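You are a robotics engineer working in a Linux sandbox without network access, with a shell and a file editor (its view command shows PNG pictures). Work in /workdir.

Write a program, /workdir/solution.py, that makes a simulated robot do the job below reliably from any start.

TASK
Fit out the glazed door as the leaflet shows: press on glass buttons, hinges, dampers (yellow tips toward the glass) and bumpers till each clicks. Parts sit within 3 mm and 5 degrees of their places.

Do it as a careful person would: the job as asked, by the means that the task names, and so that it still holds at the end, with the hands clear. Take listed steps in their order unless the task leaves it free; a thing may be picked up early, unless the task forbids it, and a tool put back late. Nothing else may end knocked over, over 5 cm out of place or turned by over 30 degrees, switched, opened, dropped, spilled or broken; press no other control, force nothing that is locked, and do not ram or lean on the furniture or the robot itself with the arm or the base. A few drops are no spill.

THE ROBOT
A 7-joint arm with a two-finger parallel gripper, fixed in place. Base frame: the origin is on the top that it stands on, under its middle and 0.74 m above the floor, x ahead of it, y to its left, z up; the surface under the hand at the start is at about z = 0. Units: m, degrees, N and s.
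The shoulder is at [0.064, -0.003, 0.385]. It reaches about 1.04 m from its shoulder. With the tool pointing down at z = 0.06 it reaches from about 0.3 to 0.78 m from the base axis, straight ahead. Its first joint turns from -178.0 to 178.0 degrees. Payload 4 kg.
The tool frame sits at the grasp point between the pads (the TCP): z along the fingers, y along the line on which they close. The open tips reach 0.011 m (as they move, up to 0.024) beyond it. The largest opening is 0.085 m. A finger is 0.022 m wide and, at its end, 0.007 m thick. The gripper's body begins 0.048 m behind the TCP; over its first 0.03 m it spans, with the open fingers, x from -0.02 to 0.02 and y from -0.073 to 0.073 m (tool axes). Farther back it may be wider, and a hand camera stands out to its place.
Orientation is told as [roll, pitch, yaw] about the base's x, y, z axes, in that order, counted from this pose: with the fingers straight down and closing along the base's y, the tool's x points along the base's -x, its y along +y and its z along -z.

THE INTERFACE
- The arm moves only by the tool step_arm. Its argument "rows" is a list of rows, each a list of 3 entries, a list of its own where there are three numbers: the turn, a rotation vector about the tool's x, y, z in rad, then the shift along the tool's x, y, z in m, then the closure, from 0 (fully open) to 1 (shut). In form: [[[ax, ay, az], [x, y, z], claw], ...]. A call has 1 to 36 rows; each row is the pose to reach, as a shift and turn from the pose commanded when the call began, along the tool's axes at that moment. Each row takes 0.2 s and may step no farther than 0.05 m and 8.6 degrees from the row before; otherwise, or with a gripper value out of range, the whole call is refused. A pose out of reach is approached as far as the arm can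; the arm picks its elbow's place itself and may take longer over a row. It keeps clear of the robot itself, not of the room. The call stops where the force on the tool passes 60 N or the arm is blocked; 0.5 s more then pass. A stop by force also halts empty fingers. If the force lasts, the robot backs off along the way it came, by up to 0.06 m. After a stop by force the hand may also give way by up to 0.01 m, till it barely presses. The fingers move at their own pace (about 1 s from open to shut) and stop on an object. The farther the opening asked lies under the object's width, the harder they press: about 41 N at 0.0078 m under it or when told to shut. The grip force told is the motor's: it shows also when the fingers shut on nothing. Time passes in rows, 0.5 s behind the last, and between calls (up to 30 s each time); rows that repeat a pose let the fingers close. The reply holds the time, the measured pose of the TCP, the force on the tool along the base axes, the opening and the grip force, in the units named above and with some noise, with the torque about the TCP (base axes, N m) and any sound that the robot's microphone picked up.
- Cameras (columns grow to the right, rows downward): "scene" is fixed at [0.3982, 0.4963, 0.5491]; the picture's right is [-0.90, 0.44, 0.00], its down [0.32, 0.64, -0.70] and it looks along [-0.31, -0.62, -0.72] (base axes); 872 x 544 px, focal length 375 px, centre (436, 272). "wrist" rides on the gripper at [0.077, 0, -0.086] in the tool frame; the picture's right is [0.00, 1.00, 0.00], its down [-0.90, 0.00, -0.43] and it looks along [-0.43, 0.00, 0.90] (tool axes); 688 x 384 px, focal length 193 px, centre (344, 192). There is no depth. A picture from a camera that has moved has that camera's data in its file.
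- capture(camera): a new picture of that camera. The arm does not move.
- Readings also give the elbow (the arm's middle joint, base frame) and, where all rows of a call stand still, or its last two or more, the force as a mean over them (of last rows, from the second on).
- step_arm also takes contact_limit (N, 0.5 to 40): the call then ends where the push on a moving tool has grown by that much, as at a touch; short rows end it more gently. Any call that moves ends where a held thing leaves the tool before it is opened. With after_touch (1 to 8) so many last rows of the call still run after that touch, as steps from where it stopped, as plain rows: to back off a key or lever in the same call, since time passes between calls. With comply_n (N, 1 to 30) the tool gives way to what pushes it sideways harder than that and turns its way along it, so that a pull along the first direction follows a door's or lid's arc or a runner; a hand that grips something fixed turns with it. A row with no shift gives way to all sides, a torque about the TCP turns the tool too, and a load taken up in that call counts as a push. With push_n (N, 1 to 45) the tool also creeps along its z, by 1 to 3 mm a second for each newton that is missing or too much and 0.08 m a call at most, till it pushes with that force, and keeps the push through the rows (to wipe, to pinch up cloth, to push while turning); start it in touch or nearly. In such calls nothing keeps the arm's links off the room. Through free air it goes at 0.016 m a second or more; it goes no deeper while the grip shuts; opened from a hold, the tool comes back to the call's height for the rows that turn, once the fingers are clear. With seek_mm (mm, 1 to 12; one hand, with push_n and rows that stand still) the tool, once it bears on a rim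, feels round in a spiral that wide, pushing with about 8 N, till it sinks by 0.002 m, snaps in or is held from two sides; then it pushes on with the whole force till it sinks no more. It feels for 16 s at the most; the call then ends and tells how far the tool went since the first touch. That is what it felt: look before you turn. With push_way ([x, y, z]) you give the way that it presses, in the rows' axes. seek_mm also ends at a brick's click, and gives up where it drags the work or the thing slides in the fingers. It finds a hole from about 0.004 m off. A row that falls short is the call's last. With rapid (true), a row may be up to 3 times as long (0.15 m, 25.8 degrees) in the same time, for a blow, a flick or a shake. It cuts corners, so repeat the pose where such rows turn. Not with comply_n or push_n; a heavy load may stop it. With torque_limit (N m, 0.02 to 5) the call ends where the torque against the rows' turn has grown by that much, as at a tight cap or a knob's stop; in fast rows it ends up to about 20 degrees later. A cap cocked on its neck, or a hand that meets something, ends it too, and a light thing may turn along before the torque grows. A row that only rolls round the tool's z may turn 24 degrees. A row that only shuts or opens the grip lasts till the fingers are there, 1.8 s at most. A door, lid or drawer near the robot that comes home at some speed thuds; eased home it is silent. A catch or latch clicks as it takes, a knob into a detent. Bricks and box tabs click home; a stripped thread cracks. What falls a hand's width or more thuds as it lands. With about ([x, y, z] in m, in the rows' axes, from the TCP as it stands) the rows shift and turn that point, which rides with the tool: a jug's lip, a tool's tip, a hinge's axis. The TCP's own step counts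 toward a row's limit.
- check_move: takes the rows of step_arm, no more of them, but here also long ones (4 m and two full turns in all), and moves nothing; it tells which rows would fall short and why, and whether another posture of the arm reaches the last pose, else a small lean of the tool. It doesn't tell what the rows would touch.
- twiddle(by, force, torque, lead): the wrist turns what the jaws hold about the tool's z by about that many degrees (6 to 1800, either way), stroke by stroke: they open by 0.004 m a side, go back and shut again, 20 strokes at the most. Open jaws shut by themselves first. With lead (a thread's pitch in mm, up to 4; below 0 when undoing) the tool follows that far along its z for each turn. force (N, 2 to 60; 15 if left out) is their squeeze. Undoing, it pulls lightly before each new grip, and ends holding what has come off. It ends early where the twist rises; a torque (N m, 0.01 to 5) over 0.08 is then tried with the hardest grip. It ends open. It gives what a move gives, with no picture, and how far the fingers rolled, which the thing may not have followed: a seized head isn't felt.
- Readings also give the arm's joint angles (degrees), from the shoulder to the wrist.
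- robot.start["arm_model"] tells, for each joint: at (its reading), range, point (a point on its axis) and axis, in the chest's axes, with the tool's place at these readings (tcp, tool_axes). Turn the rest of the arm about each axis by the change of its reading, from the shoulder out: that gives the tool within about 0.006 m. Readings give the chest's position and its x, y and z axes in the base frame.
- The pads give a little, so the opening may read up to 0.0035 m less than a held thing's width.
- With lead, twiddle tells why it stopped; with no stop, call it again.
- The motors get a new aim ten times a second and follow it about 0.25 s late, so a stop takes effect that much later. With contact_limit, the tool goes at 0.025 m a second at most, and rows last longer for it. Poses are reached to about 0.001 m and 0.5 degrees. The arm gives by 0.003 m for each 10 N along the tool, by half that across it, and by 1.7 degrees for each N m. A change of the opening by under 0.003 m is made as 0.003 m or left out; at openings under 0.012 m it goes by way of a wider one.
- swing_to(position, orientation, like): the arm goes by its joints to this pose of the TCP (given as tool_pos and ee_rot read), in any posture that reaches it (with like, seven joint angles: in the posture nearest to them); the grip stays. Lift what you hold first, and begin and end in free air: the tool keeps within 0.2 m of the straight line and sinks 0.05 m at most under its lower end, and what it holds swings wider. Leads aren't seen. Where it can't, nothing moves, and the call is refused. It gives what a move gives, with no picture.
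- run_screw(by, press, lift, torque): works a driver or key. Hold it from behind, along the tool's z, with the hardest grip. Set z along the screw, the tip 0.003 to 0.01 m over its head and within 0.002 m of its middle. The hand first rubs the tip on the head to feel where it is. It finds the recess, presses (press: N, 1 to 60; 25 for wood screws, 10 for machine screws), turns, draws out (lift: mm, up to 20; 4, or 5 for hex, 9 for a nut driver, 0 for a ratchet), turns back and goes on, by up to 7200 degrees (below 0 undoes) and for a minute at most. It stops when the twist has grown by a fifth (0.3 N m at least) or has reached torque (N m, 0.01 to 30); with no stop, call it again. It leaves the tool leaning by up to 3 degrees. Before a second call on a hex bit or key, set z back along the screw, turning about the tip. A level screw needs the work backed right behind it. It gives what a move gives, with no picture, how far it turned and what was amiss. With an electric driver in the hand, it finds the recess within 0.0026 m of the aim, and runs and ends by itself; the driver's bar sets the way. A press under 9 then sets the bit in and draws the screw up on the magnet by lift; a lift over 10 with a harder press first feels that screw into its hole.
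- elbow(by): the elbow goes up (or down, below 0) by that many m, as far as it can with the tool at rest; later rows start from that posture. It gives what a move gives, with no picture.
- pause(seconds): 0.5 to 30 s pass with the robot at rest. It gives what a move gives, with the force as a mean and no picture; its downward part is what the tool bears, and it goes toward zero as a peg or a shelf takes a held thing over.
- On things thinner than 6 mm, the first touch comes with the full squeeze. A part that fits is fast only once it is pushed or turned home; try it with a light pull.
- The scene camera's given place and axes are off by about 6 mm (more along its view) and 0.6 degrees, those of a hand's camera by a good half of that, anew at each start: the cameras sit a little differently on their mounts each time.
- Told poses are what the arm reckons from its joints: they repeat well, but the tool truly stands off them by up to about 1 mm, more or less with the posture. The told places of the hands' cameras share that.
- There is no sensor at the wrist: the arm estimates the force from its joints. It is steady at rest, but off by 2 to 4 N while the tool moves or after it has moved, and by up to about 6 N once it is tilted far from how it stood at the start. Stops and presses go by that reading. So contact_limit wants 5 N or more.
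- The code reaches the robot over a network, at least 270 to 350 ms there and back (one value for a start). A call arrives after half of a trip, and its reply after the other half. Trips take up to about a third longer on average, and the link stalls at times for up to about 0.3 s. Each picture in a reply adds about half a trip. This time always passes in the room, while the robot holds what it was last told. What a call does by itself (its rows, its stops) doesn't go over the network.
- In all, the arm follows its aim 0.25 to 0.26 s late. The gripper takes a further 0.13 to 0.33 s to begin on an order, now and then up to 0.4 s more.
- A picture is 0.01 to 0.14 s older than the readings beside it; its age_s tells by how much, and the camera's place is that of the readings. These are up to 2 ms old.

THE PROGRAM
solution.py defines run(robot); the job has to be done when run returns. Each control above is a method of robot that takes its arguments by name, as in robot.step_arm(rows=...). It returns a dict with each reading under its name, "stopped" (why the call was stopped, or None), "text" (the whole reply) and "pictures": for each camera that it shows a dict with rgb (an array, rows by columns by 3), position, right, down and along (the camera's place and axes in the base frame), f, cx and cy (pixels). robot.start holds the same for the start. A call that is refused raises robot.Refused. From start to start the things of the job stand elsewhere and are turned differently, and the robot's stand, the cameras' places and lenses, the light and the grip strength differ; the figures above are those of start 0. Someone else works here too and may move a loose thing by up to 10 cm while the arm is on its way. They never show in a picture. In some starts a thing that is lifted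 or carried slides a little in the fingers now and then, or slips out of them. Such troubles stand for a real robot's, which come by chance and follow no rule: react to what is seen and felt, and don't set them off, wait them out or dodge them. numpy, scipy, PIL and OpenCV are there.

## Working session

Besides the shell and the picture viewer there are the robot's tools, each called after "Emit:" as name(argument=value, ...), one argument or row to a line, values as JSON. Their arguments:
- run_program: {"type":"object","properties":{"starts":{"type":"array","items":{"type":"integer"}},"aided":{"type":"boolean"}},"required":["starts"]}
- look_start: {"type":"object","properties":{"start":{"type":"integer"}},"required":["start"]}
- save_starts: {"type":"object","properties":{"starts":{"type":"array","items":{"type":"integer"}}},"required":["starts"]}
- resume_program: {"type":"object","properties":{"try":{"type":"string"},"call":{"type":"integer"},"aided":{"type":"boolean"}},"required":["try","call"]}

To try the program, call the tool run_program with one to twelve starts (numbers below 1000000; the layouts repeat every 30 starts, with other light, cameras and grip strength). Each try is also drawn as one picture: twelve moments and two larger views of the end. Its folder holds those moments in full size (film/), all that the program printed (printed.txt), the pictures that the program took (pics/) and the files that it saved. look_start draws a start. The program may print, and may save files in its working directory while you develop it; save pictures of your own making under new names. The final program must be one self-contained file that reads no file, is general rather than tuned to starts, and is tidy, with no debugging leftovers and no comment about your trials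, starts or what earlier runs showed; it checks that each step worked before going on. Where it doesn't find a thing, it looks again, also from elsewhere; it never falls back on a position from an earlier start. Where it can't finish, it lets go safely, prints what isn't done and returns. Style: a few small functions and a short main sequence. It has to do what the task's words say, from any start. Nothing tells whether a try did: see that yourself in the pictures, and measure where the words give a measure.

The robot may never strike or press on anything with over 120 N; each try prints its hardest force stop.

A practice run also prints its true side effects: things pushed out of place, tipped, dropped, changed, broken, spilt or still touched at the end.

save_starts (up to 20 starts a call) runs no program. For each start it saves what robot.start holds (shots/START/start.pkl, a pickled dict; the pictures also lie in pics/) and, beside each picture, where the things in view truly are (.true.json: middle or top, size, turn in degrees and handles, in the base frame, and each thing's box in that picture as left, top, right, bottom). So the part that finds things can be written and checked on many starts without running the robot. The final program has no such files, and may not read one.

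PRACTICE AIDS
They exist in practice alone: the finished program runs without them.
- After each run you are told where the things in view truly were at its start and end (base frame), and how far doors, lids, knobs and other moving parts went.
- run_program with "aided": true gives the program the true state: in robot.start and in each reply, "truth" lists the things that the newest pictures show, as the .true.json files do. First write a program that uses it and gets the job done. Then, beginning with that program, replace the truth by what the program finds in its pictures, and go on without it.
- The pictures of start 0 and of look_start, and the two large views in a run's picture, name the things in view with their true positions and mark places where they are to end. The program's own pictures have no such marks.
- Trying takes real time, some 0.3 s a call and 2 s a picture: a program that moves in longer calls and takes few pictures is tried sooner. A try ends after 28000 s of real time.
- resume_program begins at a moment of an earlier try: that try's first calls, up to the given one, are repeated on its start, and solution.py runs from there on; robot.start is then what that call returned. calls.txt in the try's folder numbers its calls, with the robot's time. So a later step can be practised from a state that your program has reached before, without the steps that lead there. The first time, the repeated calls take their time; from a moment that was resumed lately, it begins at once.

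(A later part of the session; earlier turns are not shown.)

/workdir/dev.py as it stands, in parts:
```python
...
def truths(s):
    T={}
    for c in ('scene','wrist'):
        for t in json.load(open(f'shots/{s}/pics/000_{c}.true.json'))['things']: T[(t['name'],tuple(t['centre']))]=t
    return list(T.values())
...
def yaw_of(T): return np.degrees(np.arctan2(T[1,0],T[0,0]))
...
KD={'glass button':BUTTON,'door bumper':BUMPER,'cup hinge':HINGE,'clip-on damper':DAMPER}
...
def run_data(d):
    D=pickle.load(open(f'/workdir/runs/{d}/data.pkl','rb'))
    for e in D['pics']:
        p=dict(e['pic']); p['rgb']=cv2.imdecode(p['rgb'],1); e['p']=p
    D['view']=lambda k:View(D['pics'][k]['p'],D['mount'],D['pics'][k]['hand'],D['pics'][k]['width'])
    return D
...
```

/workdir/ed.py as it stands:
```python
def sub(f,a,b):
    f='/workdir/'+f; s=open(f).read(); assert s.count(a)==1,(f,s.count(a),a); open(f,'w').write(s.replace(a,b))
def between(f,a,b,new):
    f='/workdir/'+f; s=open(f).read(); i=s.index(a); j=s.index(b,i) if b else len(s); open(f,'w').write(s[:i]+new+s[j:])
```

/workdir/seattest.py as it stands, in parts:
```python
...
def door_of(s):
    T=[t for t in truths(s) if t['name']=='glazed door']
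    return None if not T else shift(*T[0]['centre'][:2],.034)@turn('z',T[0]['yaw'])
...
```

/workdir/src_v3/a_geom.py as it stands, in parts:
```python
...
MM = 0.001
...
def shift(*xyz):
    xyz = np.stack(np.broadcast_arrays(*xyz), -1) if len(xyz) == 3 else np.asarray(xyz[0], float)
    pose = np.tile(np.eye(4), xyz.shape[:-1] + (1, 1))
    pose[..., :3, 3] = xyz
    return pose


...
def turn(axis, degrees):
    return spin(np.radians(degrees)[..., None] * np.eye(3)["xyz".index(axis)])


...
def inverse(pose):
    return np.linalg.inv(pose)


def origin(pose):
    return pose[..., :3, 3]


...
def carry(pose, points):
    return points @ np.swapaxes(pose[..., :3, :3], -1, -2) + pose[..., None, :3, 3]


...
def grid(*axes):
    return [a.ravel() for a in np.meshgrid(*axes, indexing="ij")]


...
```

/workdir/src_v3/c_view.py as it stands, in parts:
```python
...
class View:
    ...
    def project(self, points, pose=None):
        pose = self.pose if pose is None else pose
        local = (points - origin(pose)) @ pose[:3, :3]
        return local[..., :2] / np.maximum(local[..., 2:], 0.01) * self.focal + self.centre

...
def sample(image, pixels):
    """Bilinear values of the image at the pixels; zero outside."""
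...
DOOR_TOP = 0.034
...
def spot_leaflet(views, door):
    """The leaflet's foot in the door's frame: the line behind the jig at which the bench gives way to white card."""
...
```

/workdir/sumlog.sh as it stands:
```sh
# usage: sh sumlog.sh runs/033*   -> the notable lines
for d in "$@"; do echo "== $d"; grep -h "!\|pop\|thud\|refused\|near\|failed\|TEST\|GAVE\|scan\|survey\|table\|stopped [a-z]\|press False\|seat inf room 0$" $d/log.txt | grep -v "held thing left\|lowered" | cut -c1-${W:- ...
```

Emit:
run_program(
  starts=[17,15,28,4,8,9],
  aided=true,
)

```text
start 17: the program ran to its end; ended at 2144 s after 1092 calls; force stops 0; side effects: none; picture: runs/043_start17/film.png
truly, at the start (base frame, m): glass button middle [0.635, -0.156, 0.01], turned -115.0 degrees; glass button middle [0.348, -0.16, 0.01], turned -22.0 degrees; glass button middle [0.413, -0.05, 0.008], turned 30.0 degrees; glass button middle [0.425, -0.268, 0.01], turned -133.0 degrees; cup hinge middle [0.105, 0.433, 0.014], turned -143.0 degrees; cup hinge middle [0.011, 0.292, 0.023], turned -48.0 degrees; clip-on damper middle [0.064, 0.364, 0.018], turned 77.0 degrees; clip-on damper middle [-0.089, 0.464, 0.01], turned 148.0 degrees; door bumper middle [0.535, 0.028, 0.007], turned -13.0 degrees; door bumper middle [0.615, -0.007, 0.007], turned 16.0 degrees; peg block middle [0.502, -0.099, 0.009], turned -45.0 degrees; glazed door middle [0.325, 0.184, 0.025], turned -45.0 degrees; leaflet middle [0.558, 0.372, 0.133], turned -48.0 degrees
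truly, at the end (base frame, m): glass button middle [0.26, 0.316, 0.034], turned 34.0 degrees; glass button middle [0.455, 0.116, 0.034], turned 27.0 degrees; glass button middle [0.195, 0.254, 0.034], turned 2.0 degrees; glass button middle [0.391, 0.053, 0.034], turned 165.0 degrees; cup hinge middle [0.138, 0.163, 0.037], turned -46.0 degrees; cup hinge middle [0.299, -0.001, 0.037], turned -46.0 degrees; clip-on damper middle [0.128, 0.154, 0.054], turned -45.0 degrees; clip-on damper middle [0.289, -0.011, 0.054], turned -46.0 degrees; door bumper middle [0.53, 0.146, 0.034], turned -17.0 degrees; door bumper middle [0.293, 0.39, 0.034], turned -49.0 degrees; glazed door middle [0.325, 0.185, 0.025], turned -46.0 degrees; leaflet middle [0.558, 0.372, 0.133], turned -48.0 degrees; peg block middle [0.502, -0.099, 0.009], turned -45.0 degrees; hinge board middle [0.016, 0.348, 0.012], turned -48.0 degrees
Trying again with a glass button: the glass button is no longer where it was.
Trying again with a damper: the part has left the fingers.
Trying again with a damper: the damper did not go in.
Trying again with a bumper: the part has left the fingers.
fitted 10 clicks 10 pops 0 real 1367

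start 15: the program ran to its end; ended at 984 s after 502 calls; force stops 0; side effects: none; picture: runs/043_start15/film.png
truly, at the start (base frame, m): glass button middle [0.514, -0.483, 0.01], turned 154.0 degrees; glass button middle [0.363, -0.639, 0.01], turned -22.0 degrees; glass button middle [0.396, -0.522, 0.01], turned -147.0 degrees; glass button middle [0.051, -0.478, 0.01], turned 148.0 degrees; cup hinge middle [0.191, 0.274, 0.011], turned 16.0 degrees; cup hinge middle [0.297, 0.064, 0.02], turned -13.0 degrees; clip-on damper middle [0.46, 0.204, 0.01], turned -26.0 degrees; clip-on damper middle [0.435, 0.138, 0.01], turned -120.0 degrees; door bumper middle [0.215, -0.428, 0.007], turned -42.0 degrees; door bumper middle [0.19, -0.671, 0.007], turned 28.0 degrees; leaflet middle [0.593, -0.134, 0.133], turned -89.0 degrees; glazed door middle [0.31, -0.2, 0.025], turned -90.0 degrees; peg block middle [0.235, -0.525, 0.009], turned -90.0 degrees
truly, at the end (base frame, m): glass button middle [0.514, -0.483, 0.01], turned 154.0 degrees; glass button middle [0.355, -0.34, 0.034], turned -23.0 degrees; glass button middle [0.265, -0.34, 0.034], turned -110.0 degrees; glass button middle [0.355, -0.06, 0.034], turned -46.0 degrees; cup hinge middle [0.191, 0.274, 0.011], turned 16.0 degrees; cup hinge middle [0.297, 0.064, 0.02], turned -13.0 degrees; clip-on damper middle [0.46, 0.204, 0.01], turned -26.0 degrees; clip-on damper middle [0.435, 0.138, 0.01], turned -120.0 degrees; door bumper middle [0.215, -0.428, 0.007], turned -42.0 degrees; door bumper middle [0.19, -0.671, 0.007], turned 28.0 degrees; peg block middle [0.235, -0.525, 0.009], turned -90.0 degrees
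Trying again with a glass button: the glass button cannot be gripped where it lies.
Trying again with a glass button: no glass button was found.
Trying again with a glass button: survey budget.
Trying again with a glass button: survey budget.
Trying again with a glass button: survey budget.
Trying again with a glass button: survey budget.
Trying again with a glass button: survey budget.
Trying again with a glass button: survey budget.
Trying again with a glass button: survey budget.
Trying again with a glass button: survey budget.
Trying again with a glass button: survey budget.
Trying again with a glass button: survey budget.
Trying again with a glass button: survey budget.
Trying again with a glass button: survey budget.
Trying again with a glass button: survey budget.
Trying again with a glass button: survey budget.
Trying again with a glass button: survey budget.
Trying again with a glass button: survey budget.
Trying again with a glass button: survey budget.
Trying again with a glass button: survey budget.
Stopped: a glass button could not be fitted. Not fitted: glass button, hinge, hinge, damper, damper, bumper, bumper.
fitted 3 clicks 3 pops 0 real 841

start 28: the program ran to its end; ended at 1992 s after 1011 calls; force stops 0; side effects: none; picture: runs/043_start28/film.png
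truly, at the start (base frame, m): glass button middle [0.034, -0.426, 0.01], turned 153.0 degrees; glass button middle [0.157, -0.679, 0.01], turned 11.0 degrees; glass button middle [0.024, -0.521, 0.01], turned -66.0 degrees; glass button middle [0.274, -0.497, 0.01], turned 177.0 degrees; cup hinge middle [0.193, 0.226, 0.011], turned -102.0 degrees; cup hinge middle [0.194, 0.046, 0.023], turned -90.0 degrees; clip-on damper middle [0.358, 0.139, 0.015], turned -57.0 degrees; clip-on damper middle [0.327, 0.016, 0.018], turned 49.0 degrees; door bumper middle [0.358, -0.552, 0.007], turned 169.0 degrees; door bumper middle [0.315, -0.588, 0.007], turned -143.0 degrees; leaflet middle [0.593, -0.215, 0.133], turned -89.0 degrees; glazed door middle [0.31, -0.25, 0.025], turned -90.0 degrees
truly, at the end (base frame, m): glass button middle [0.355, -0.389, 0.034], turned -130.0 degrees; glass button middle [0.265, -0.389, 0.034], turned 7.0 degrees; glass button middle [0.264, -0.109, 0.034], turned 69.0 degrees; glass button middle [0.354, -0.109, 0.034], turned -18.0 degrees; cup hinge middle [0.161, -0.365, 0.037], turned -90.0 degrees; cup hinge middle [0.16, -0.135, 0.037], turned -89.0 degrees; clip-on damper middle [0.147, -0.365, 0.054], turned -90.0 degrees; clip-on damper middle [0.146, -0.135, 0.054], turned -89.0 degrees; door bumper middle [0.428, -0.079, 0.034], turned -99.0 degrees; door bumper middle [0.43, -0.419, 0.034], turned -101.0 degrees; glazed door middle [0.309, -0.249, 0.025], turned -90.0 degrees; leaflet middle [0.593, -0.215, 0.133], turned -89.0 degrees; hinge board middle [0.235, 0.085, 0.012], turned -90.0 degrees; peg block middle [0.162, -0.578, 0.009], turned -91.0 degrees
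Trying again with a damper: the damper did not go in.
Trying again with a bumper: the part has left the fingers.
fitted 10 clicks 11 pops 1 real 1272

start 4: the program ran to its end; ended at 1661 s after 832 calls; force stops 0; side effects: none; picture: runs/043_start4/film.png
truly, at the start (base frame, m): glass button middle [0.198, -0.369, 0.018], turned 168.0 degrees; glass button middle [0.414, -0.377, 0.01], turned 51.0 degrees; glass button middle [0.354, -0.532, 0.01], turned 11.0 degrees; glass button middle [0.391, -0.324, 0.008], turned -114.0 degrees; cup hinge middle [0.223, 0.283, 0.023], turned -91.0 degrees; cup hinge middle [0.221, 0.205, 0.023], turned -91.0 degrees; clip-on damper middle [0.386, 0.228, 0.014], turned -12.0 degrees; clip-on damper middle [0.524, 0.239, 0.01], turned 110.0 degrees; door bumper middle [0.469, -0.524, 0.007], turned 65.0 degrees; door bumper middle [0.071, -0.35, 0.007], turned -52.0 degrees; leaflet middle [0.663, -0.124, 0.133], turned -88.0 degrees; glazed door middle [0.36, -0.1, 0.025], turned -90.0 degrees
truly, at the end (base frame, m): glass button middle [0.314, 0.039, 0.034], turned 27.0 degrees; glass button middle [0.405, -0.241, 0.034], turned 82.0 degrees; glass button middle [0.404, 0.039, 0.034], turned 1.0 degrees; glass button middle [0.315, -0.241, 0.034], turned 123.0 degrees; cup hinge middle [0.211, -0.216, 0.037], turned -90.0 degrees; cup hinge middle [0.21, 0.014, 0.037], turned -90.0 degrees; clip-on damper middle [0.196, 0.014, 0.054], turned -90.0 degrees; clip-on damper middle [0.197, -0.216, 0.054], turned -90.0 degrees; door bumper middle [0.478, 0.07, 0.034], turned 177.0 degrees; door bumper middle [0.48, -0.27, 0.034], turned 54.0 degrees; glazed door middle [0.359, -0.101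, 0.025], turned -90.0 degrees; leaflet middle [0.663, -0.124, 0.133], turned -88.0 degrees; hinge board middle [0.263, 0.243, 0.012], turned -91.0 degrees; peg block middle [0.248, -0.397, 0.009], turned -90.0 degrees
Trying again with a hinge: the part has left the fingers.
Trying again with a hinge: the part has left the fingers.
fitted 10 clicks 10 pops 0 real 1008

start 8: the program ran to its end; ended at 1613 s after 791 calls; force stops 0; side effects: none; picture: runs/043_start8/film.png
truly, at the start (base frame, m): glass button middle [0.645, -0.012, 0.01], turned 13.0 degrees; glass button middle [0.484, -0.252, 0.01], turned -39.0 degrees; glass button middle [0.447, -0.356, 0.01], turned 29.0 degrees; glass button middle [0.55, -0.091, 0.01], turned 141.0 degrees; cup hinge middle [0.264, 0.473, 0.011], turned -135.0 degrees; cup hinge middle [0.021, 0.46, 0.011], turned -121.0 degrees; clip-on damper middle [0.07, 0.304, 0.018], turned 110.0 degrees; clip-on damper middle [0.238, 0.282, 0.01], turned -31.0 degrees; door bumper middle [0.649, -0.229, 0.007], turned 180.0 degrees; door bumper middle [0.419, -0.219, 0.007], turned 30.0 degrees; peg block middle [0.573, -0.17, 0.009], turned -45.0 degrees; glazed door middle [0.396, 0.113, 0.025], turned -45.0 degrees; leaflet middle [0.642, 0.295, 0.133], turned -43.0 degrees
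truly, at the end (base frame, m): glass button middle [0.527, 0.046, 0.034], turned -4.0 degrees; glass button middle [0.463, -0.018, 0.034], turned -10.0 degrees; glass button middle [0.265, 0.18, 0.034], turned -166.0 degrees; glass button middle [0.328, 0.243, 0.034], turned -126.0 degrees; cup hinge middle [0.209, 0.088, 0.037], turned -45.0 degrees; cup hinge middle [0.372, -0.074, 0.037], turned -45.0 degrees; clip-on damper middle [0.2, 0.078, 0.054], turned -45.0 degrees; clip-on damper middle [0.363, -0.084, 0.054], turned -45.0 degrees; door bumper middle [0.601, 0.078, 0.034], turned -161.0 degrees; door bumper middle [0.36, 0.318, 0.034], turned 170.0 degrees; glazed door middle [0.396, 0.113, 0.025], turned -45.0 degrees; leaflet middle [0.642, 0.295, 0.133], turned -43.0 degrees; peg block middle [0.573, -0.17, 0.009], turned -45.0 degrees; hinge board middle [0.106, 0.297, 0.012], turned -45.0 degrees
Trying again with a damper: the part has left the fingers.
Trying again with a bumper: the bumper is no longer where it was.
fitted 10 clicks 10 pops 0 real 1008

start 9: the program ran to its end; ended at 1832 s after 917 calls; force stops 0; side effects: none; picture: runs/043_start9/film.png
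truly, at the start (base frame, m): glass button middle [0.421, -0.363, 0.01], turned 74.0 degrees; glass button middle [0.387, -0.575, 0.01], turned 79.0 degrees; glass button middle [0.072, -0.408, 0.01], turned -74.0 degrees; glass button middle [0.476, -0.49, 0.01], turned 14.0 degrees; cup hinge middle [0.148, 0.344, 0.013], turned 64.0 degrees; cup hinge middle [0.34, 0.245, 0.019], turned 86.0 degrees; clip-on damper middle [0.524, 0.2, 0.01], turned -8.0 degrees; clip-on damper middle [0.434, 0.185, 0.01], turned 149.0 degrees; door bumper middle [0.323, -0.354, 0.007], turned -118.0 degrees; door bumper middle [0.164, -0.491, 0.007], turned -174.0 degrees; peg block middle [0.285, -0.425, 0.009], turned -90.0 degrees; glazed door middle [0.36, -0.1, 0.025], turned -90.0 degrees
truly, at the end (base frame, m): glass button middle [0.405, -0.24, 0.034], turned 86.0 degrees; glass button middle [0.314, 0.04, 0.034], turned 76.0 degrees; glass button middle [0.315, -0.24, 0.034], turned -31.0 degrees; glass button middle [0.404, 0.04, 0.034], turned -4.0 degrees; cup hinge middle [0.211, -0.216, 0.037], turned -89.0 degrees; cup hinge middle [0.21, 0.015, 0.037], turned -90.0 degrees; clip-on damper middle [0.197, -0.216, 0.054], turned -90.0 degrees; clip-on damper middle [0.196, 0.015, 0.054], turned -90.0 degrees; door bumper middle [0.48, -0.269, 0.034], turned 2.0 degrees; door bumper middle [0.479, 0.071, 0.034], turned -92.0 degrees; glazed door middle [0.359, -0.1, 0.025], turned -90.0 degrees; leaflet middle [0.661, -0.135, 0.133], turned -88.0 degrees; hinge board middle [0.283, 0.26, 0.012], turned -99.0 degrees; peg block middle [0.285, -0.425, 0.009], turned -90.0 degrees
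Trying again with a hinge: the part has left the fingers.
Trying again with a bumper: the part has left the fingers.
Trying again with a bumper: the part has left the fingers.
Trying again with a bumper: the part has left the fingers.
Trying again with a bumper: the part has left the fingers.
fitted 10 clicks 10 pops 0 real 1176
```

```bash
cd /workdir; grep -n "" runs/043_start15/log.txt | sed -n '1,3p;38,110p' | cut -c1-200
```

```text
1:[61 c27 r40] door [ 0.31  -0.2    0.033] -89.99 [-0.004  0.002  0.005  0.001 -0.003  0.003]
2:[186 c91 r137] survey [('button', 363, -639, 0.94), ('button', 396, -521, 0.94), ('button', 52, -478, 0.86), ('damper', 460, 205, 0.7), ('damper', 435, 138, 0.67), ('hinge', 191, 274, 0.61), ('hinge
3:[224 c103 r151] seen glass button [ 0.363 -0.639  0.009] tilt 0 score 0.9 err [ 0.  -0.4 -0.8] true tilt 0 yaw -22.0
38:[461 c240 r265]   open 8  F 13.2 w 0.0313   -0.7
39:[476 c247 r270]   door moved [ 0.1  0.1 -0. ] [([0.2, 0.2], -0.03)]
40:[486 c254 r275]   inspect 0.86 [ 0.6  0.1  1.4  1.6  1.2 -0.1] err [ 0.3  0.2 -1.6] true tilt 0 yaw -46.0
41:[498 c261 r280]   lowered  None
42:[500 c262 r281]   push 22  F 22.8 w 0.0  snap -3.1
43:[503 c264 r283]   press True
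44:[509 c268 r286]   door moved [ 0.  -0.5 -0. ] [([-0.2, 0.2], -0.03)]
45:[509 c268 r286] DONE glass button
46:[521 c275 r293] seen glass button [0.286 0.11  0.016] tilt 44 score 0.35 err [-68.9 169.7 -18. ] true tilt 0 yaw -46.0
47:[548 c288 r303] seen glass button [ 0.514 -0.483  0.009] tilt 0 score 0.39 err [ 0.4  0.3 -0.7] true tilt 0 yaw 154.0
48:[723 c379 r455] survey [('damper', 460, 205, 0.6), ('damper', 435, 138, 0.6), ('hinge', 297, 64, 0.5), ('hinge', 193, 237, 0.4), ('bumper', 190, -672, 0.49)]
49:[723 c379 r458]   plan seat inf room 0.004 0.45
50:[723 c379 r461]   plan seat inf room 0.0015 0.45
51:[723 c379 r499]   plan seat inf room 0.004 0.25
52:[723 c379 r506]   plan seat inf room 0.0015 0.25
53:[723 c379 r618]   ! plan_drag the glass button cannot be gripped where it lies
54:[768 c387 r634] seen glass button [ 0.515 -0.483  0.009] tilt 0 score 0.38 err [ 0.7  0.3 -0.7] true tilt 0 yaw 154.0
55:[773 c390 r636]   scan 1
56:[802 c408 r653]   scan 5
57:[983 c502 r841] survey [('damper', 435, 138, 0.62), ('damper', 460, 205, 0.57), ('hinge', 297, 64, 0.49), ('bumper', 191, -671, 0.58), ('bumper', 215, -428, 0.46)]
58:[983 c502 r841]   ! locate no glass button was found
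59:[983 c502 r841]   ! locate survey budget
60:[983 c502 r841]   ! locate survey budget
61:[983 c502 r841]   ! locate survey budget
62:[983 c502 r841]   ! locate survey budget
63:[983 c502 r841]   ! locate survey budget
64:[983 c502 r841]   ! locate survey budget
65:[983 c502 r841]   ! locate survey budget
66:[983 c502 r841]   ! locate survey budget
67:[983 c502 r841]   ! locate survey budget
68:[983 c502 r841]   ! locate survey budget
69:[983 c502 r841]   ! locate survey budget
70:[983 c502 r841]   ! locate survey budget
71:[983 c502 r841]   ! locate survey budget
72:[983 c502 r841]   ! locate survey budget
73:[983 c502 r841]   ! locate survey budget
74:[983 c502 r841]   ! locate survey budget
75:[983 c502 r841]   ! locate survey budget
76:[983 c502 r841]   ! locate survey budget
77:[983 c502 r841]   ! install a glass button could not be fitted
```

View /workdir/runs/043_start15/film.png

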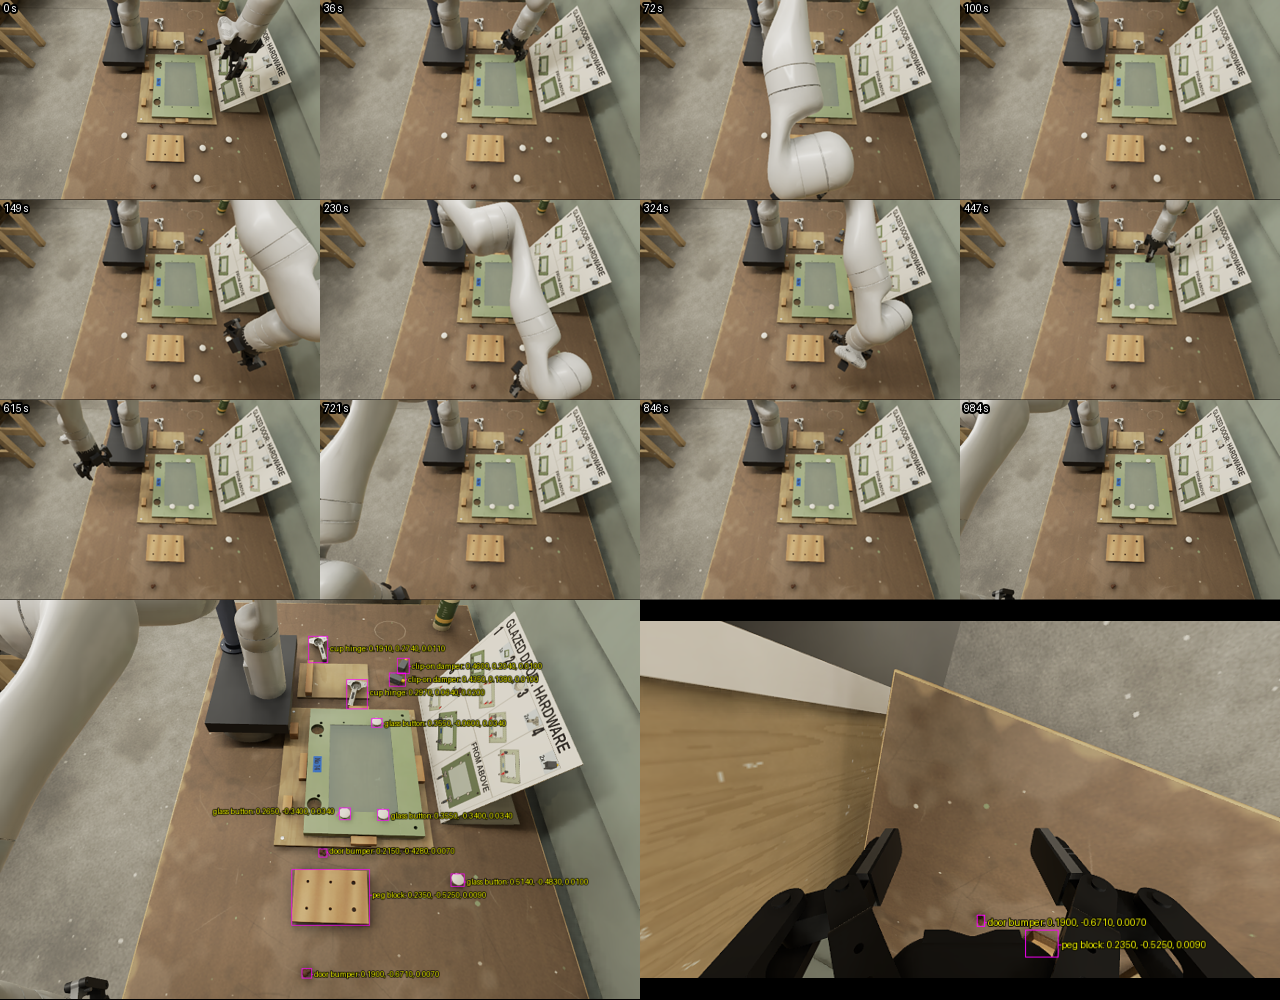

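```bash
cd /workdir && export OMP_NUM_THREADS=1; cat > t.py <<'E'
from seattest import *
P={}
for s in range(30):
    d=door_of(s)
    if d is None: d={10:shift(.325,.184,.034)@turn('z',-45)}.get(s)
    if d is None: print(s,[t['name'] for t in truths(s)]); continue
    r=inverse(d); T=truths(s)
    L=[t for t in T if t['name']=='leaflet']
    far=[(t['name'][-6:],(carry(r,np.array([t['centre']]))[0,:2]*1e3).round().tolist()) for t in T if t['name'] in KD and carry(r,np.array([t['centre']]))[0,1]>.13]
    print(s,[((carry(r,np.array([t['centre']]))[0]*1e3).round().tolist(),t['size'],round(t['yaw']-yaw_of(d))) for t in L],far)
    for t in T:
        if t['name'] not in KD and t['name'] not in('leaflet','glazed door','peg block','hinge board'): P.setdefault(t['name'],[]).append((carry(r,np.array([t['centre']]))[0]*1e3).round().tolist())
print(P); print(L)
E
python t.py
```

```text
0 [([-78.0, 291.0, 99.0], [0.42, 0.193, 0.265], 4)] [('bumper', [303.0, 168.0])]
1 [([27.0, 297.0, 99.0], [0.42, 0.193, 0.265], -1)] [('button', [293.0, 173.0])]
2 [] [('button', [273.0, 164.0])]
3 [([6.0, 295.0, 99.0], [0.42, 0.193, 0.265], -2)] [('damper', [-325.0, 199.0])]
4 [([24.0, 303.0, 99.0], [0.42, 0.193, 0.265], 2)] [('damper', [-339.0, 164.0])]
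5 [([-6.0, 292.0, 99.0], [0.42, 0.193, 0.265], 0)] [(' hinge', [-418.0, 140.0])]
6 [([-7.0, 307.0, 99.0], [0.42, 0.193, 0.265], 0)] [('button', [268.0, 144.0]), (' hinge', [-412.0, 138.0])]
7 [([25.0, 298.0, 99.0], [0.42, 0.193, 0.265], 1)] [('button', [279.0, 132.0])]
8 [([45.0, 303.0, 99.0], [0.42, 0.193, 0.265], 2)] [(' hinge', [-348.0, 161.0])]
9 [] [('damper', [-300.0, 164.0])]
10 [] []
11 [([-48.0, 290.0, 99.0], [0.42, 0.193, 0.265], -1)] [('damper', [-368.0, 183.0])]
12 [([85.0, 307.0, 99.0], [0.42, 0.193, 0.265], -1)] [('damper', [-269.0, 183.0])]
13 [([-39.0, 294.0, 99.0], [0.42, 0.193, 0.265], -2)] [('bumper', [238.0, 185.0])]
14 [] [('damper', [-239.0, 142.0])]
15 [([-66.0, 283.0, 99.0], [0.42, 0.193, 0.265], 1)] [('button', [283.0, 204.0]), ('damper', [-404.0, 150.0])]
16 [([-3.0, 302.0, 99.0], [0.42, 0.193, 0.265], -2)] []
17 [([32.0, 298.0, 99.0], [0.42, 0.193, 0.265], -3)] []
18 [] [('button', [338.0, 136.0])]
19 [([22.0, 289.0, 99.0], [0.42, 0.193, 0.265], -1)] [('damper', [-319.0, 144.0])]
20 ['glass button', 'glass button', 'glass button', 'glass button', 'cup hinge', 'cup hinge', 'clip-on damper', 'clip-on damper', 'door bumper', 'door bumper', 'peg block', 'tub of wood filler', 'leaflet']
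21 [([-23.0, 282.0, 99.0], [0.42, 0.193, 0.265], 0)] []
22 [([84.0, 285.0, 99.0], [0.42, 0.193, 0.265], -4)] []
23 [([-47.0, 291.0, 99.0], [0.42, 0.193, 0.265], -2)] []
24 [([-64.0, 288.0, 99.0], [0.42, 0.193, 0.265], 3)] []
25 [([25.0, 304.0, 99.0], [0.42, 0.193, 0.265], 0)] [('damper', [-248.0, 152.0])]
26 [] [('button', [262.0, 131.0])]
27 [([39.0, 310.0, 99.0], [0.42, 0.193, 0.265], 0)] []
28 [([-35.0, 283.0, 99.0], [0.42, 0.193, 0.265], 1)] []
29 ['glass button', 'glass button', 'glass button', 'glass button', 'cup hinge', 'cup hinge', 'clip-on damper', 'clip-on damper', 'door bumper', 'door bumper', 'peg block']
{'tub of wood filler': [[600.0, 285.0, 0.0]], 'wood glue bottle': [[-620.0, 305.0, 59.0]]}
[{'name': 'leaflet', 'centre': [0.593, -0.215, 0.133], 'size': [0.42, 0.193, 0.265], 'yaw': -89.0, 'tilt': 0, 'foot_top_z': [0.0, 0.265], 'box': [216, 138, 508, 291]}]
```

```bash
cd /workdir && export OMP_NUM_THREADS=1; cat > e1.py <<'E'
from ed import *
C='src/c_view.py'
between(C,'def spot_leaflet','def spot_hole','''def spot_leaflet(views, door):
    """The middle of the leaflet's foot in the door's frame: the line behind the jig at which the bench gives way to white card."""
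    def best(feet, half):
        across, along = grid(np.array([-5, -2, 2, 5]) * MM, np.arange(-half, half + MM, 0.01))
        score = 0
        for view in views:
            pixels = view.project(carry(door @ feet, origin(shift(along, across, 0)))).reshape(len(feet), 4, -1, 2)
            blue, free = sample(view.tone[..., 2], pixels), sample(view.free, pixels)
            score = score + ((np.tanh(blue[:, 2:].mean(1) - blue[:, :2].mean(1)) - 0.2) * (free.min(1) > 0.95)).sum(1)
        return feet[np.argmax(score)]

    y, yaw = grid(np.arange(0.178, 0.225, MM), np.arange(-6, 6.1, 0.5))
    foot = best(shift(0, y, -DOOR_TOP) @ turn("z", yaw), 0.12)
    return best(foot @ shift(np.arange(-0.12, 0.121, 0.002), 0, 0), 0.205)


''')
E
python e1.py; cat > t.py <<'E'
from dev import *
for r in sorted(glob.glob('runs/027*')+glob.glob('runs/03[237]*')+glob.glob('runs/043*')):
    try: D=run_data(r[5:])
    except Exception as e: print(r,e); continue
    t=[t for p in D['pics'][:12] for t in p['truth'] or [] if t['name']=='leaflet'][0]
    F=spot_leaflet([D['view'](k) for k in range(6)],D['door'])
    c=carry(inverse(D['door']@F),np.array([t['centre']]))[0]*1e3
    print(r,(origin(F)*1e3).round(),'true in foot frame',c.round(),round(yaw_of(D['door']@F)-t['yaw'],1))
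E
python t.py
```

```text
runs/027_start0 [-70. 195. -34.] true in foot frame [ -2.  95. 134.] 0.7
runs/027_start1 [ 26. 203. -34.] true in foot frame [  1.  94. 133.] 0.4
runs/027_start5 [  0. 200. -34.] true in foot frame [ -4.  92. 134.] -0.2
runs/027_start6 [-12. 214. -34.] true in foot frame [  1.  93. 133.] 0.2Traceback (most recent call last):
  File "/workdir/t.py", line 6, in <module>
    F=spot_leaflet([D['view'](k) for k in range(6)],D['door'])
                    ~~~~~~~~~^^^
  File "/workdir/dev.py", line 55, in <lambda>
    D['view']=lambda k:View(D['pics'][k]['p'],D['mount'],D['pics'][k]['hand'],D['pics'][k]['width'])
                            ~~~~~~~~~^^^
IndexError: list index out of range
```

```bash
cd /workdir && W=190 sh sumlog.sh runs/043_start{17,28,4,8,9} 2>/dev/null || true; for s in 17 28 4 8 9; do W=170 sh sumlog.sh runs/043_start$s; done | grep -v "survey \[" | head -150
```

```text
== runs/043_start17
[218 c109 r163] survey [('button', 347, -160, 0.95), ('button', 424, -267, 0.95), ('button', 633, -156, 0.93), ('button', 412, -49, 0.81), ('damper', -89, 464, 0.72), ('damper', 63, 364, 0.6
[361 c174 r230]   near False [-0.031] err [-42.6  74.7   3. ] true tilt 43 yaw -134.0
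[361 c174 r230]   ! pick the glass button is no longer where it was
[383 c190 r240]   scan 2
[936 c475 r576]   press False
[1138 c573 r721]   ! deliver the part has left the fingers
[1160 c586 r785]   plan table tilt 0 w 0.049 5.2 room 0.001 0.4 leans 45 45 grip [ 2.   5.3 -1.2]
[1386 c699 r928]   ! insert the damper did not go in
[1386 c700 r933]     step_arm heard None stopped stopped in row 15: the force on the tool changed by as much as was asked; the commanded po w 0.0224
[1424 c720 r951]   scan 2
[1456 c738 r971]   scan 6
[1634 c829 r1075] survey [('damper', 167, 193, 0.47), ('bumper', 534, 28, 0.65), ('bumper', 613, -7, 0.58)]
[1799 c916 r1199]   plan table tilt 0 w 0.014 5.5 room 0.0015 0.45 leans 40 50 grip [-0. -1. -6.]
[1986 c1011 r1294]   plan table tilt 0 w 0.014 4.2 room 0.0015 0.45 leans 50 40 grip [-0.  -2.2 -6. ]
[2030 c1027 r1311]   ! deliver the part has left the fingers
== runs/043_start28
[159 c86 r107] survey [('button', 32, -425, 0.95), ('button', 156, -676, 0.85), ('button', 273, -497, 0.85), ('button', 23, -519, 0.82), ('damper', 357, 137, 0.61), ('damper', 326, 16, 0.54)
[271 c147 r200]   plan table tilt 70 w 0.026 6.5 room 0.001 0.4 leans 50 60 grip [8.8 0.  0.6]
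[526 c271 r321]   open 8  F 6.2 w 0.0328  pop -0.5
[583 c305 r384]   plan table tilt 70 w 0.026 6.7 room 0.001 0.4 leans 60 50 grip [ 0.   8.9 -0.4]
[1229 c620 r769]   ! insert the damper did not go in
[1273 c642 r877]   plan table tilt 0 w 0.022 2.2 room 0.0015 0.45 leans 20 0 grip [ 0.   0.8 -2.5]
[1434 c720 r971]   plan table tilt 0 w 0.014 4.2 room 0.0015 0.45 leans 50 40 grip [-0.  -2.5 -5.7]
[1611 c817 r1053]   scan 2
[1621 c824 r1081]   plan table tilt 20 w 0.014 4.9 room 0.0015 0.45 leans 5 65 grip [ 0.  -4.5  2.6]
[1710 c860 r1129]   plan table tilt 20 w 0.014 6.9 room 0.0015 0.45 leans 49 65 grip [ 0.  -3.4 -4.1]
[1806 c910 r1173]   ! deliver the part has left the fingers
[1818 c919 r1186]   plan table tilt 20 w 0.014 7.5 room 0.0015 0.45 leans 49 65 grip [ 0.  -3.4 -4.1]
== runs/043_start4
[167 c86 r144] survey [('button', 414, -376, 0.94), ('button', 391, -323, 0.9), ('button', 354, -531, 0.9), ('button', 200, -367, 0.56), ('damper', 523, 240, 0.68), ('damper', 387, 228, 0.56
[645 c324 r385]   ! deliver the part has left the fingers
[749 c368 r460]   ! insert the hinge did not go in
[754 c371 r464]   ! put_back the part has left the fingers
[1273 c644 r788]   plan table tilt 0 w 0.014 5.3 room 0.0015 0.45 leans 60 30 grip [-0.  -3.6 -7.2]
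[1448 c735 r899]   plan table tilt 20 w 0.014 4.4 room 0.0015 0.45 leans 16 55 grip [ 0.  -2.8 -4. ]
== runs/043_start8
[184 c90 r124] survey [('button', 646, -12, 0.94), ('button', 484, -252, 0.93), ('button', 550, -91, 0.86), ('button', 448, -357, 0.82), ('damper', 239, 282, 0.66), ('damper', 70, 303, 0.5),
[1028 c515 r622]   ! deliver the part has left the fingers
[1042 c524 r651]   plan table tilt 0 w 0.049 3.8 room 0.001 0.4 leans 45 45 grip [ 1.9  5.3 -1.3]
[1201 c596 r760]   plan table tilt 20 w 0.014 3.8 room 0.0015 0.45 leans 15 55 grip [ 0.  -3.4 -1.8]
[1277 c627 r831]   plan table tilt 40 w 0.014 5.0 room 0.0015 0.45 leans 44 50 grip [ 0.  -5.  -3.8]
[1444 c706 r922]   plan table tilt 0 w 0.014 4.9 room 0.0015 0.45 leans 50 40 grip [ 0.   2.2 -6. ]
[1476 c714 r932]   near False [0.046] err [-42.   86.   -0.1] true tilt 90 yaw 115.0
[1476 c714 r932]   ! pick the bumper is no longer where it was
[1507 c732 r948]   scan 2
== runs/043_start9
[164 c84 r132] survey [('button', 420, -362, 0.95), ('button', 71, -408, 0.95), ('button', 476, -490, 0.95), ('button', 387, -574, 0.94), ('damper', 522, 200, 0.72), ('damper', 432, 184, 0.6
[606 c321 r348]   ! pick the part has left the fingers
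[1017 c538 r616]   plan table tilt 20 w 0.014 4.5 room 0.0015 0.45 leans 5 65 grip [-0.  -4.6  9.4]
[1091 c570 r670]   plan table tilt 20 w 0.014 3.7 room 0.0015 0.45 leans 15 55 grip [ 0.  -2.8 -4. ]
[1146 c590 r693]   ! lower the part has left the fingers
[1167 c603 r732]   plan table tilt 120 w 0.014 3.7 room 0.001 0.4 leans 0 60 grip [-0.   4.5  7.5]
[1220 c616 r750]   ! deliver the part has left the fingers
[1232 c625 r827]   plan table tilt 120 w 0.014 3.6 room 0.001 0.4 leans 0 60 grip [0.  4.5 7.5]
[1350 c671 r879]   ! deliver the part has left the fingers
[1366 c682 r914]   plan table tilt 120 w 0.014 4.2 room 0.001 0.4 leans 0 60 grip [ 5.8 -3.4  7.5]
[1452 c717 r972]   plan table tilt 0 w 0.014 5.5 room 0.0015 0.45 leans 25 65 grip [ 0.  -1.1 -4.1]
[1547 c763 r1019]   ! deliver the part has left the fingers
[1669 c832 r1103]   plan table tilt 0 w 0.014 4.8 room 0.0015 0.45 leans 40 50 grip [ 0.   1.4 -5.6]
== runs/043_start17
[361 c174 r230]   near False [-0.031] err [-42.6  74.7   3. ] true tilt 43 yaw -134.0
[361 c174 r230]   ! pick the glass button is no longer where it was
[383 c190 r240]   scan 2
[936 c475 r576]   press False
[1138 c573 r721]   ! deliver the part has left the fingers
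[1160 c586 r785]   plan table tilt 0 w 0.049 5.2 room 0.001 0.4 leans 45 45 grip [ 2.   5.3 -1.2]
[1386 c699 r928]   ! insert the damper did not go in
[1386 c700 r933]     step_arm heard None stopped stopped in row 15: the force on the tool changed by as much as was asked; the commanded po w 0.0224
[1424 c720 r951]   scan 2
[1456 c738 r971]   scan 6
[1799 c916 r1199]   plan table tilt 0 w 0.014 5.5 room 0.0015 0.45 leans 40 50 grip [-0. -1. -6.]
[1986 c1011 r1294]   plan table tilt 0 w 0.014 4.2 room 0.0015 0.45 leans 50 40 grip [-0.  -2.2 -6. ]
[2030 c1027 r1311]   ! deliver the part has left the fingers
== runs/043_start28
[271 c147 r200]   plan table tilt 70 w 0.026 6.5 room 0.001 0.4 leans 50 60 grip [8.8 0.  0.6]
[526 c271 r321]   open 8  F 6.2 w 0.0328  pop -0.5
[583 c305 r384]   plan table tilt 70 w 0.026 6.7 room 0.001 0.4 leans 60 50 grip [ 0.   8.9 -0.4]
[1229 c620 r769]   ! insert the damper did not go in
[1273 c642 r877]   plan table tilt 0 w 0.022 2.2 room 0.0015 0.45 leans 20 0 grip [ 0.   0.8 -2.5]
[1434 c720 r971]   plan table tilt 0 w 0.014 4.2 room 0.0015 0.45 leans 50 40 grip [-0.  -2.5 -5.7]
[1611 c817 r1053]   scan 2
[1621 c824 r1081]   plan table tilt 20 w 0.014 4.9 room 0.0015 0.45 leans 5 65 grip [ 0.  -4.5  2.6]
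[1710 c860 r1129]   plan table tilt 20 w 0.014 6.9 room 0.0015 0.45 leans 49 65 grip [ 0.  -3.4 -4.1]
[1806 c910 r1173]   ! deliver the part has left the fingers
[1818 c919 r1186]   plan table tilt 20 w 0.014 7.5 room 0.0015 0.45 leans 49 65 grip [ 0.  -3.4 -4.1]
== runs/043_start4
[645 c324 r385]   ! deliver the part has left the fingers
[749 c368 r460]   ! insert the hinge did not go in
[754 c371 r464]   ! put_back the part has left the fingers
[1273 c644 r788]   plan table tilt 0 w 0.014 5.3 room 0.0015 0.45 leans 60 30 grip [-0.  -3.6 -7.2]
[1448 c735 r899]   plan table tilt 20 w 0.014 4.4 room 0.0015 0.45 leans 16 55 grip [ 0.  -2.8 -4. ]
== runs/043_start8
[1028 c515 r622]   ! deliver the part has left the fingers
[1042 c524 r651]   plan table tilt 0 w 0.049 3.8 room 0.001 0.4 leans 45 45 grip [ 1.9  5.3 -1.3]
[1201 c596 r760]   plan table tilt 20 w 0.014 3.8 room 0.0015 0.45 leans 15 55 grip [ 0.  -3.4 -1.8]
[1277 c627 r831]   plan table tilt 40 w 0.014 5.0 room 0.0015 0.45 leans 44 50 grip [ 0.  -5.  -3.8]
[1444 c706 r922]   plan table tilt 0 w 0.014 4.9 room 0.0015 0.45 leans 50 40 grip [ 0.   2.2 -6. ]
[1476 c714 r932]   near False [0.046] err [-42.   86.   -0.1] true tilt 90 yaw 115.0
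[1476 c714 r932]   ! pick the bumper is no longer where it was
[1507 c732 r948]   scan 2
== runs/043_start9
[606 c321 r348]   ! pick the part has left the fingers
[1017 c538 r616]   plan table tilt 20 w 0.014 4.5 room 0.0015 0.45 leans 5 65 grip [-0.  -4.6  9.4]
[1091 c570 r670]   plan table tilt 20 w 0.014 3.7 room 0.0015 0.45 leans 15 55 grip [ 0.  -2.8 -4. ]
[1146 c590 r693]   ! lower the part has left the fingers
[1167 c603 r732]   plan table tilt 120 w 0.014 3.7 room 0.001 0.4 leans 0 60 grip [-0.   4.5  7.5]
[1220 c616 r750]   ! deliver the part has left the fingers
[1232 c625 r827]   plan table tilt 120 w 0.014 3.6 room 0.001 0.4 leans 0 60 grip [0.  4.5 7.5]
[1350 c671 r879]   ! deliver the part has left the fingers
[1366 c682 r914]   plan table tilt 120 w 0.014 4.2 room 0.001 0.4 leans 0 60 grip [ 5.8 -3.4  7.5]
[1452 c717 r972]   plan table tilt 0 w 0.014 5.5 room 0.0015 0.45 leans 25 65 grip [ 0.  -1.1 -4.1]
[1547 c763 r1019]   ! deliver the part has left the fingers
[1669 c832 r1103]   plan table tilt 0 w 0.014 4.8 room 0.0015 0.45 leans 40 50 grip [ 0.   1.4 -5.6]
```

```bash
cd /workdir && export OMP_NUM_THREADS=1; sed -i "s#glob.glob('runs/03\[237\]\*')#glob.glob('runs/03[37]*')#" t.py; python t.py; p(){ awk -v a=$2 -v b=$3 '{t=substr($1,2)+0} t>=a&&t<=b' runs/$1/log.txt | cut -c1-175; }; echo; p 043_start17 860 1010; echo; p 043_start17 1100 1720
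```

```text
runs/027_start0 [-70. 195. -34.] true in foot frame [ -2.  95. 134.] 0.7
runs/027_start1 [ 26. 203. -34.] true in foot frame [  1.  94. 133.] 0.4
runs/027_start5 [  0. 200. -34.] true in foot frame [ -4.  92. 134.] -0.2
runs/027_start6 [-12. 214. -34.] true in foot frame [  1.  93. 133.] 0.2
runs/033_start2 [-72. 188. -34.] true in foot frame [ -3.  94. 133.] 0.0
runs/033_start3 [  4. 203. -34.] true in foot frame [ -3.  94. 133.] -0.2
runs/033_start4 [ 32. 210. -34.] true in foot frame [ -2.  93. 134.] 0.5
runs/033_start7 [ 34. 205. -34.] true in foot frame [ -6.  94. 134.] -0.0
runs/033_start8 [ 54. 210. -34.] true in foot frame [ -5.  93. 133.] -0.0
runs/033_start9 [ 46. 209. -34.] true in foot frame [ -7.  95. 134.] -0.0
runs/037_start10 [-54. 195. -34.] true in foot frame [ -4.  95. 133.] 1.0
runs/043_start15 [-66. 190. -34.] true in foot frame [  2.  93. 134.] 0.5
runs/043_start17 [ 30. 204. -34.] true in foot frame [ -6.  94. 132.] 0.0
runs/043_start28 [-32. 189. -34.] true in foot frame [ -1.  96. 135.] -0.0
runs/043_start4 [ 34. 211. -34.] true in foot frame [ -5.  93. 134.] 0.7
runs/043_start8 [ 54. 210. -34.] true in foot frame [ -6.  93. 133.] 0.1
runs/043_start9 [ 46. 208. -34.] true in foot frame [ -7.  94. 134.] -0.3

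[874 c438 r537]   held w 0.016 top 0.095 err [0.7 0.5 3.9] true tilt 0 yaw -45.0 my tilt 0
[881 c443 r541]   lowered [-0.3 39.6 15.1 -0.2  0.2  0.5] None
[889 c448 r547]   lowered [ 0.7 29.1  9.6  1.1  0.1  0.1] stopped in row 10: the force o
[895 c453 r551]   lowered [-0.1 19.9 16.2  2.4 -0.  -0.1] None
[897 c454 r552]   push 14  F 11.8 w 0.016   [-0.1 19.8 15.4  2.3 -0.  -0.1]
[900 c455 r555]   push 14 2.5 F -0.2 w 0.016  it sank and bears again, or  [ 0.5 21.3  4.9 -6.1  0.1 -1. ]
[902 c456 r556]   push 22  F 21.1 w 0.016   [ 0.4 21.1  4.5 -6.6  0.1 -0.9]
[903 c457 r557]   push 32  F 26.8 w 0.016   [ 0.6 21.4 -0.2 -6.8  0.3 -0.8]
[905 c458 r558]   open 8  F 2.3 w 0.022   -7.4
[924 c468 r567]   door moved [-0.1  0.  -0. ] [([-0.2, -0.1], -0.39)]
[936 c475 r576]   inspect 0.02 [ 3.9 -4.3  0.5 -2.8  1.8 -1.2] err [-21.7 -21.5  -4.3] true tilt 22 yaw -46.0
[936 c475 r576]   press False
[950 c484 r600] seen hinge [0.158 0.183 0.042] tilt 23 score 0.51 err [-0.5  0.2  0.2] true tilt 22 yaw -46.0
[950 c484 r603]   plan seat inf room 0.004 0.25
[950 c484 r609]   plan seat inf room 0.0015 0.25
[950 c484 r613]   plan seat 3.0 room 0.004 0.25 leans 17 40 grip [  0.  -32.5   8.8]
[991 c498 r628]   held w 0.016 top 0.104 err [ 0.3 -0.   0.6] true tilt 2 yaw -44.0 my tilt 0
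[995 c500 r630]   lowered [-0.3 40.  12.4 -0.4  0.3  0. ] None
[1005 c505 r636]   lowered [-0.  -0.6 13.1 -0.2  0.3  0.1] None

[1103 c559 r699] seen damper [0.064 0.364 0.019] tilt 0 score 0.62 err [-0.2  0.2  1. ] true tilt 0 yaw 77.0
[1103 c559 r702]   plan seat inf room 0.004 0.25
[1103 c559 r704]   plan seat inf room 0.0015 0.25
[1103 c559 r706]   plan seat 5.1 room 0.004 0.25 leans 35 35 grip [ 0.  19.6  0. ]
[1136 c573 r721]     swing_to heard None stopped the held thing left the tool; the commanded pose is now the measured one w 0.0
[1138 c573 r721]   ! deliver the part has left the fingers
[1160 c586 r734] seen damper [0.107 0.454 0.012] tilt 90 score 0.5 err [0.2 0.1 0.5] true tilt 90 yaw 45.0
[1160 c586 r735]   plan seat inf room 0.004 0.25
[1160 c586 r737]   plan seat inf room 0.0015 0.25
[1160 c586 r739]   plan seat inf room 0.004 0.25
[1160 c586 r741]   plan seat inf room 0.0015 0.25
[1160 c586 r749]   plan seat inf room 0.004 0.25
[1160 c586 r752]   plan seat inf room 0.0015 0.25
[1160 c586 r755]   plan seat inf room 0.004 0.25
[1160 c586 r756]   plan seat inf room 0.0015 0.25
[1160 c586 r785]   plan table tilt 0 w 0.049 5.2 room 0.001 0.4 leans 45 45 grip [ 2.   5.3 -1.2]
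[1240 c611 r821]   lowered [  -4.8    8.2    2.9   -0.1   -0.1 -120. ] None
[1260 c624 r838] seen damper [-0.085  0.514  0.011] tilt 0 score 0.7 err [0.4 0.3 0.7] true tilt 0 yaw -161.0
[1260 c624 r842]   plan seat inf room 0.004 0.25
[1260 c624 r845]   plan seat inf room 0.0015 0.25
[1260 c624 r846]   plan seat 5.0 room 0.004 0.25 leans 35 35 grip [ 0.  20.8  0.4]
[1306 c645 r865]   held w 0.0224 top 0.102 err [0.3 0.1 1.8] true tilt 0 yaw -46.0 my tilt 0
[1314 c650 r868]   lowered [-0.6 30.1  7.5 -0.  -0.1 -0.1] stopped in row 5: the force on
[1316 c651 r870]   push 14  F 6.9 w 0.0224   [ 0.5 30.1 -4.  -0.4 -0.2  0.2]
[1323 c656 r876]   lowered [ 0.  19.1 -0.2  0.1 -0.3  0. ] stopped in row 8: the force on
[1332 c661 r883]   lowered [-0.1  0.3  0.4 -0.  -0.1  0.1] None
[1334 c662 r885]   push 22  F 18.7 w 0.0224   [-0.2 -0.1 -0.9 -0.6  0.2  0.1]
[1336 c663 r887]   push 32  F 28.4 w 0.0224   [-0.1 -0.7 -6.2 -0.9  0.1  0.1]
[1343 c669 r893]   lowered [ 0.2  1.9  0.7 -0.6  0.2  0. ] None
[1345 c670 r895]   push 22  F 21.0 w 0.0224   [ 0.3  0.7 -6.  -1.8  0.2  0.2]
[1347 c671 r896]   push 32  F 32.0 w 0.0224   [ 0.2  0.6 -6.  -2.1  0.3  0.2]
[1354 c677 r902]   lowered [-0.  -0.1 -5.7 -0.   0.2  0.2] None
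[1355 c678 r904]   push 22  F 20.6 w 0.0224   [ 0.1 -0.1 -6.5 -0.6  0.2  0.1]
[1357 c679 r905]   push 32  F 32.2 w 0.0224   [ 0.1 -0.  -6.5 -0.9  0.1  0.1]
[1364 c685 r910]   lowered [-0.2  3.   0.5 -0.4 -0.1 -0. ] None
[1366 c686 r912]   push 22  F 23.2 w 0.0224   [-0.2  1.1 -6.2 -1.8  0.2 -0.1]
[1368 c687 r913]   push 32  F 31.3 w 0.0224   [-0.2  0.9 -6.1 -2.1  0.1 -0.1]
[1375 c693 r918]   lowered [-0.3  0.2 -5.9 -0.   0.4 -0.1] None
[1377 c694 r920]   push 22  F 23.4 w 0.0224   [-0.1  0.2 -6.7 -0.8  0.3 -0.1]
[1378 c695 r922]   push 32  F 31.8 w 0.0224   [-0.1  0.2 -6.7 -1.   0.4 -0.2]
[1386 c699 r928]   ! insert the damper did not go in
[1386 c700 r933]     step_arm heard None stopped stopped in row 15: the force on the tool changed by as much as was asked; the commanded po w 0.0224
[1415 c714 r946] seen damper [-0.08   0.502  0.017] tilt 18 score 0.01 err [-246.5  311.2  -29.8] true tilt 4 yaw -46.0
[1424 c720 r951]   scan 2
[1456 c738 r971]   scan 6
[1634 c829 r1075] survey [('damper', 167, 193, 0.47), ('bumper', 534, 28, 0.65), ('bumper', 613, -7, 0.58)]
[1664 c840 r1089] seen damper [0.167 0.192 0.045] tilt 0 score 0.54 err [-0.4  1.4 -2.1] true tilt 4 yaw -46.0
[1664 c840 r1095]   plan seat inf room 0.004 0.25
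[1664 c840 r1101]   plan seat inf room 0.0015 0.25
[1664 c840 r1105]   plan seat 4.6 room 0.004 0.25 leans 35 35 grip [ 0.  20.4  1.2]
[1704 c854 r1118]   held w 0.0227 top 0.103 err [-1.3  0.4 -1.9] true tilt 5 yaw -42.0 my tilt 0
[1712 c859 r1122]   lowered [-1.3 29.9  1.3 -0.1  0.2 -0.6] None
[1720 c864 r1129]   lowered [ 0.8 18.7  0.6  0.2  0.2  0.1] stopped in row 9: the force on
```

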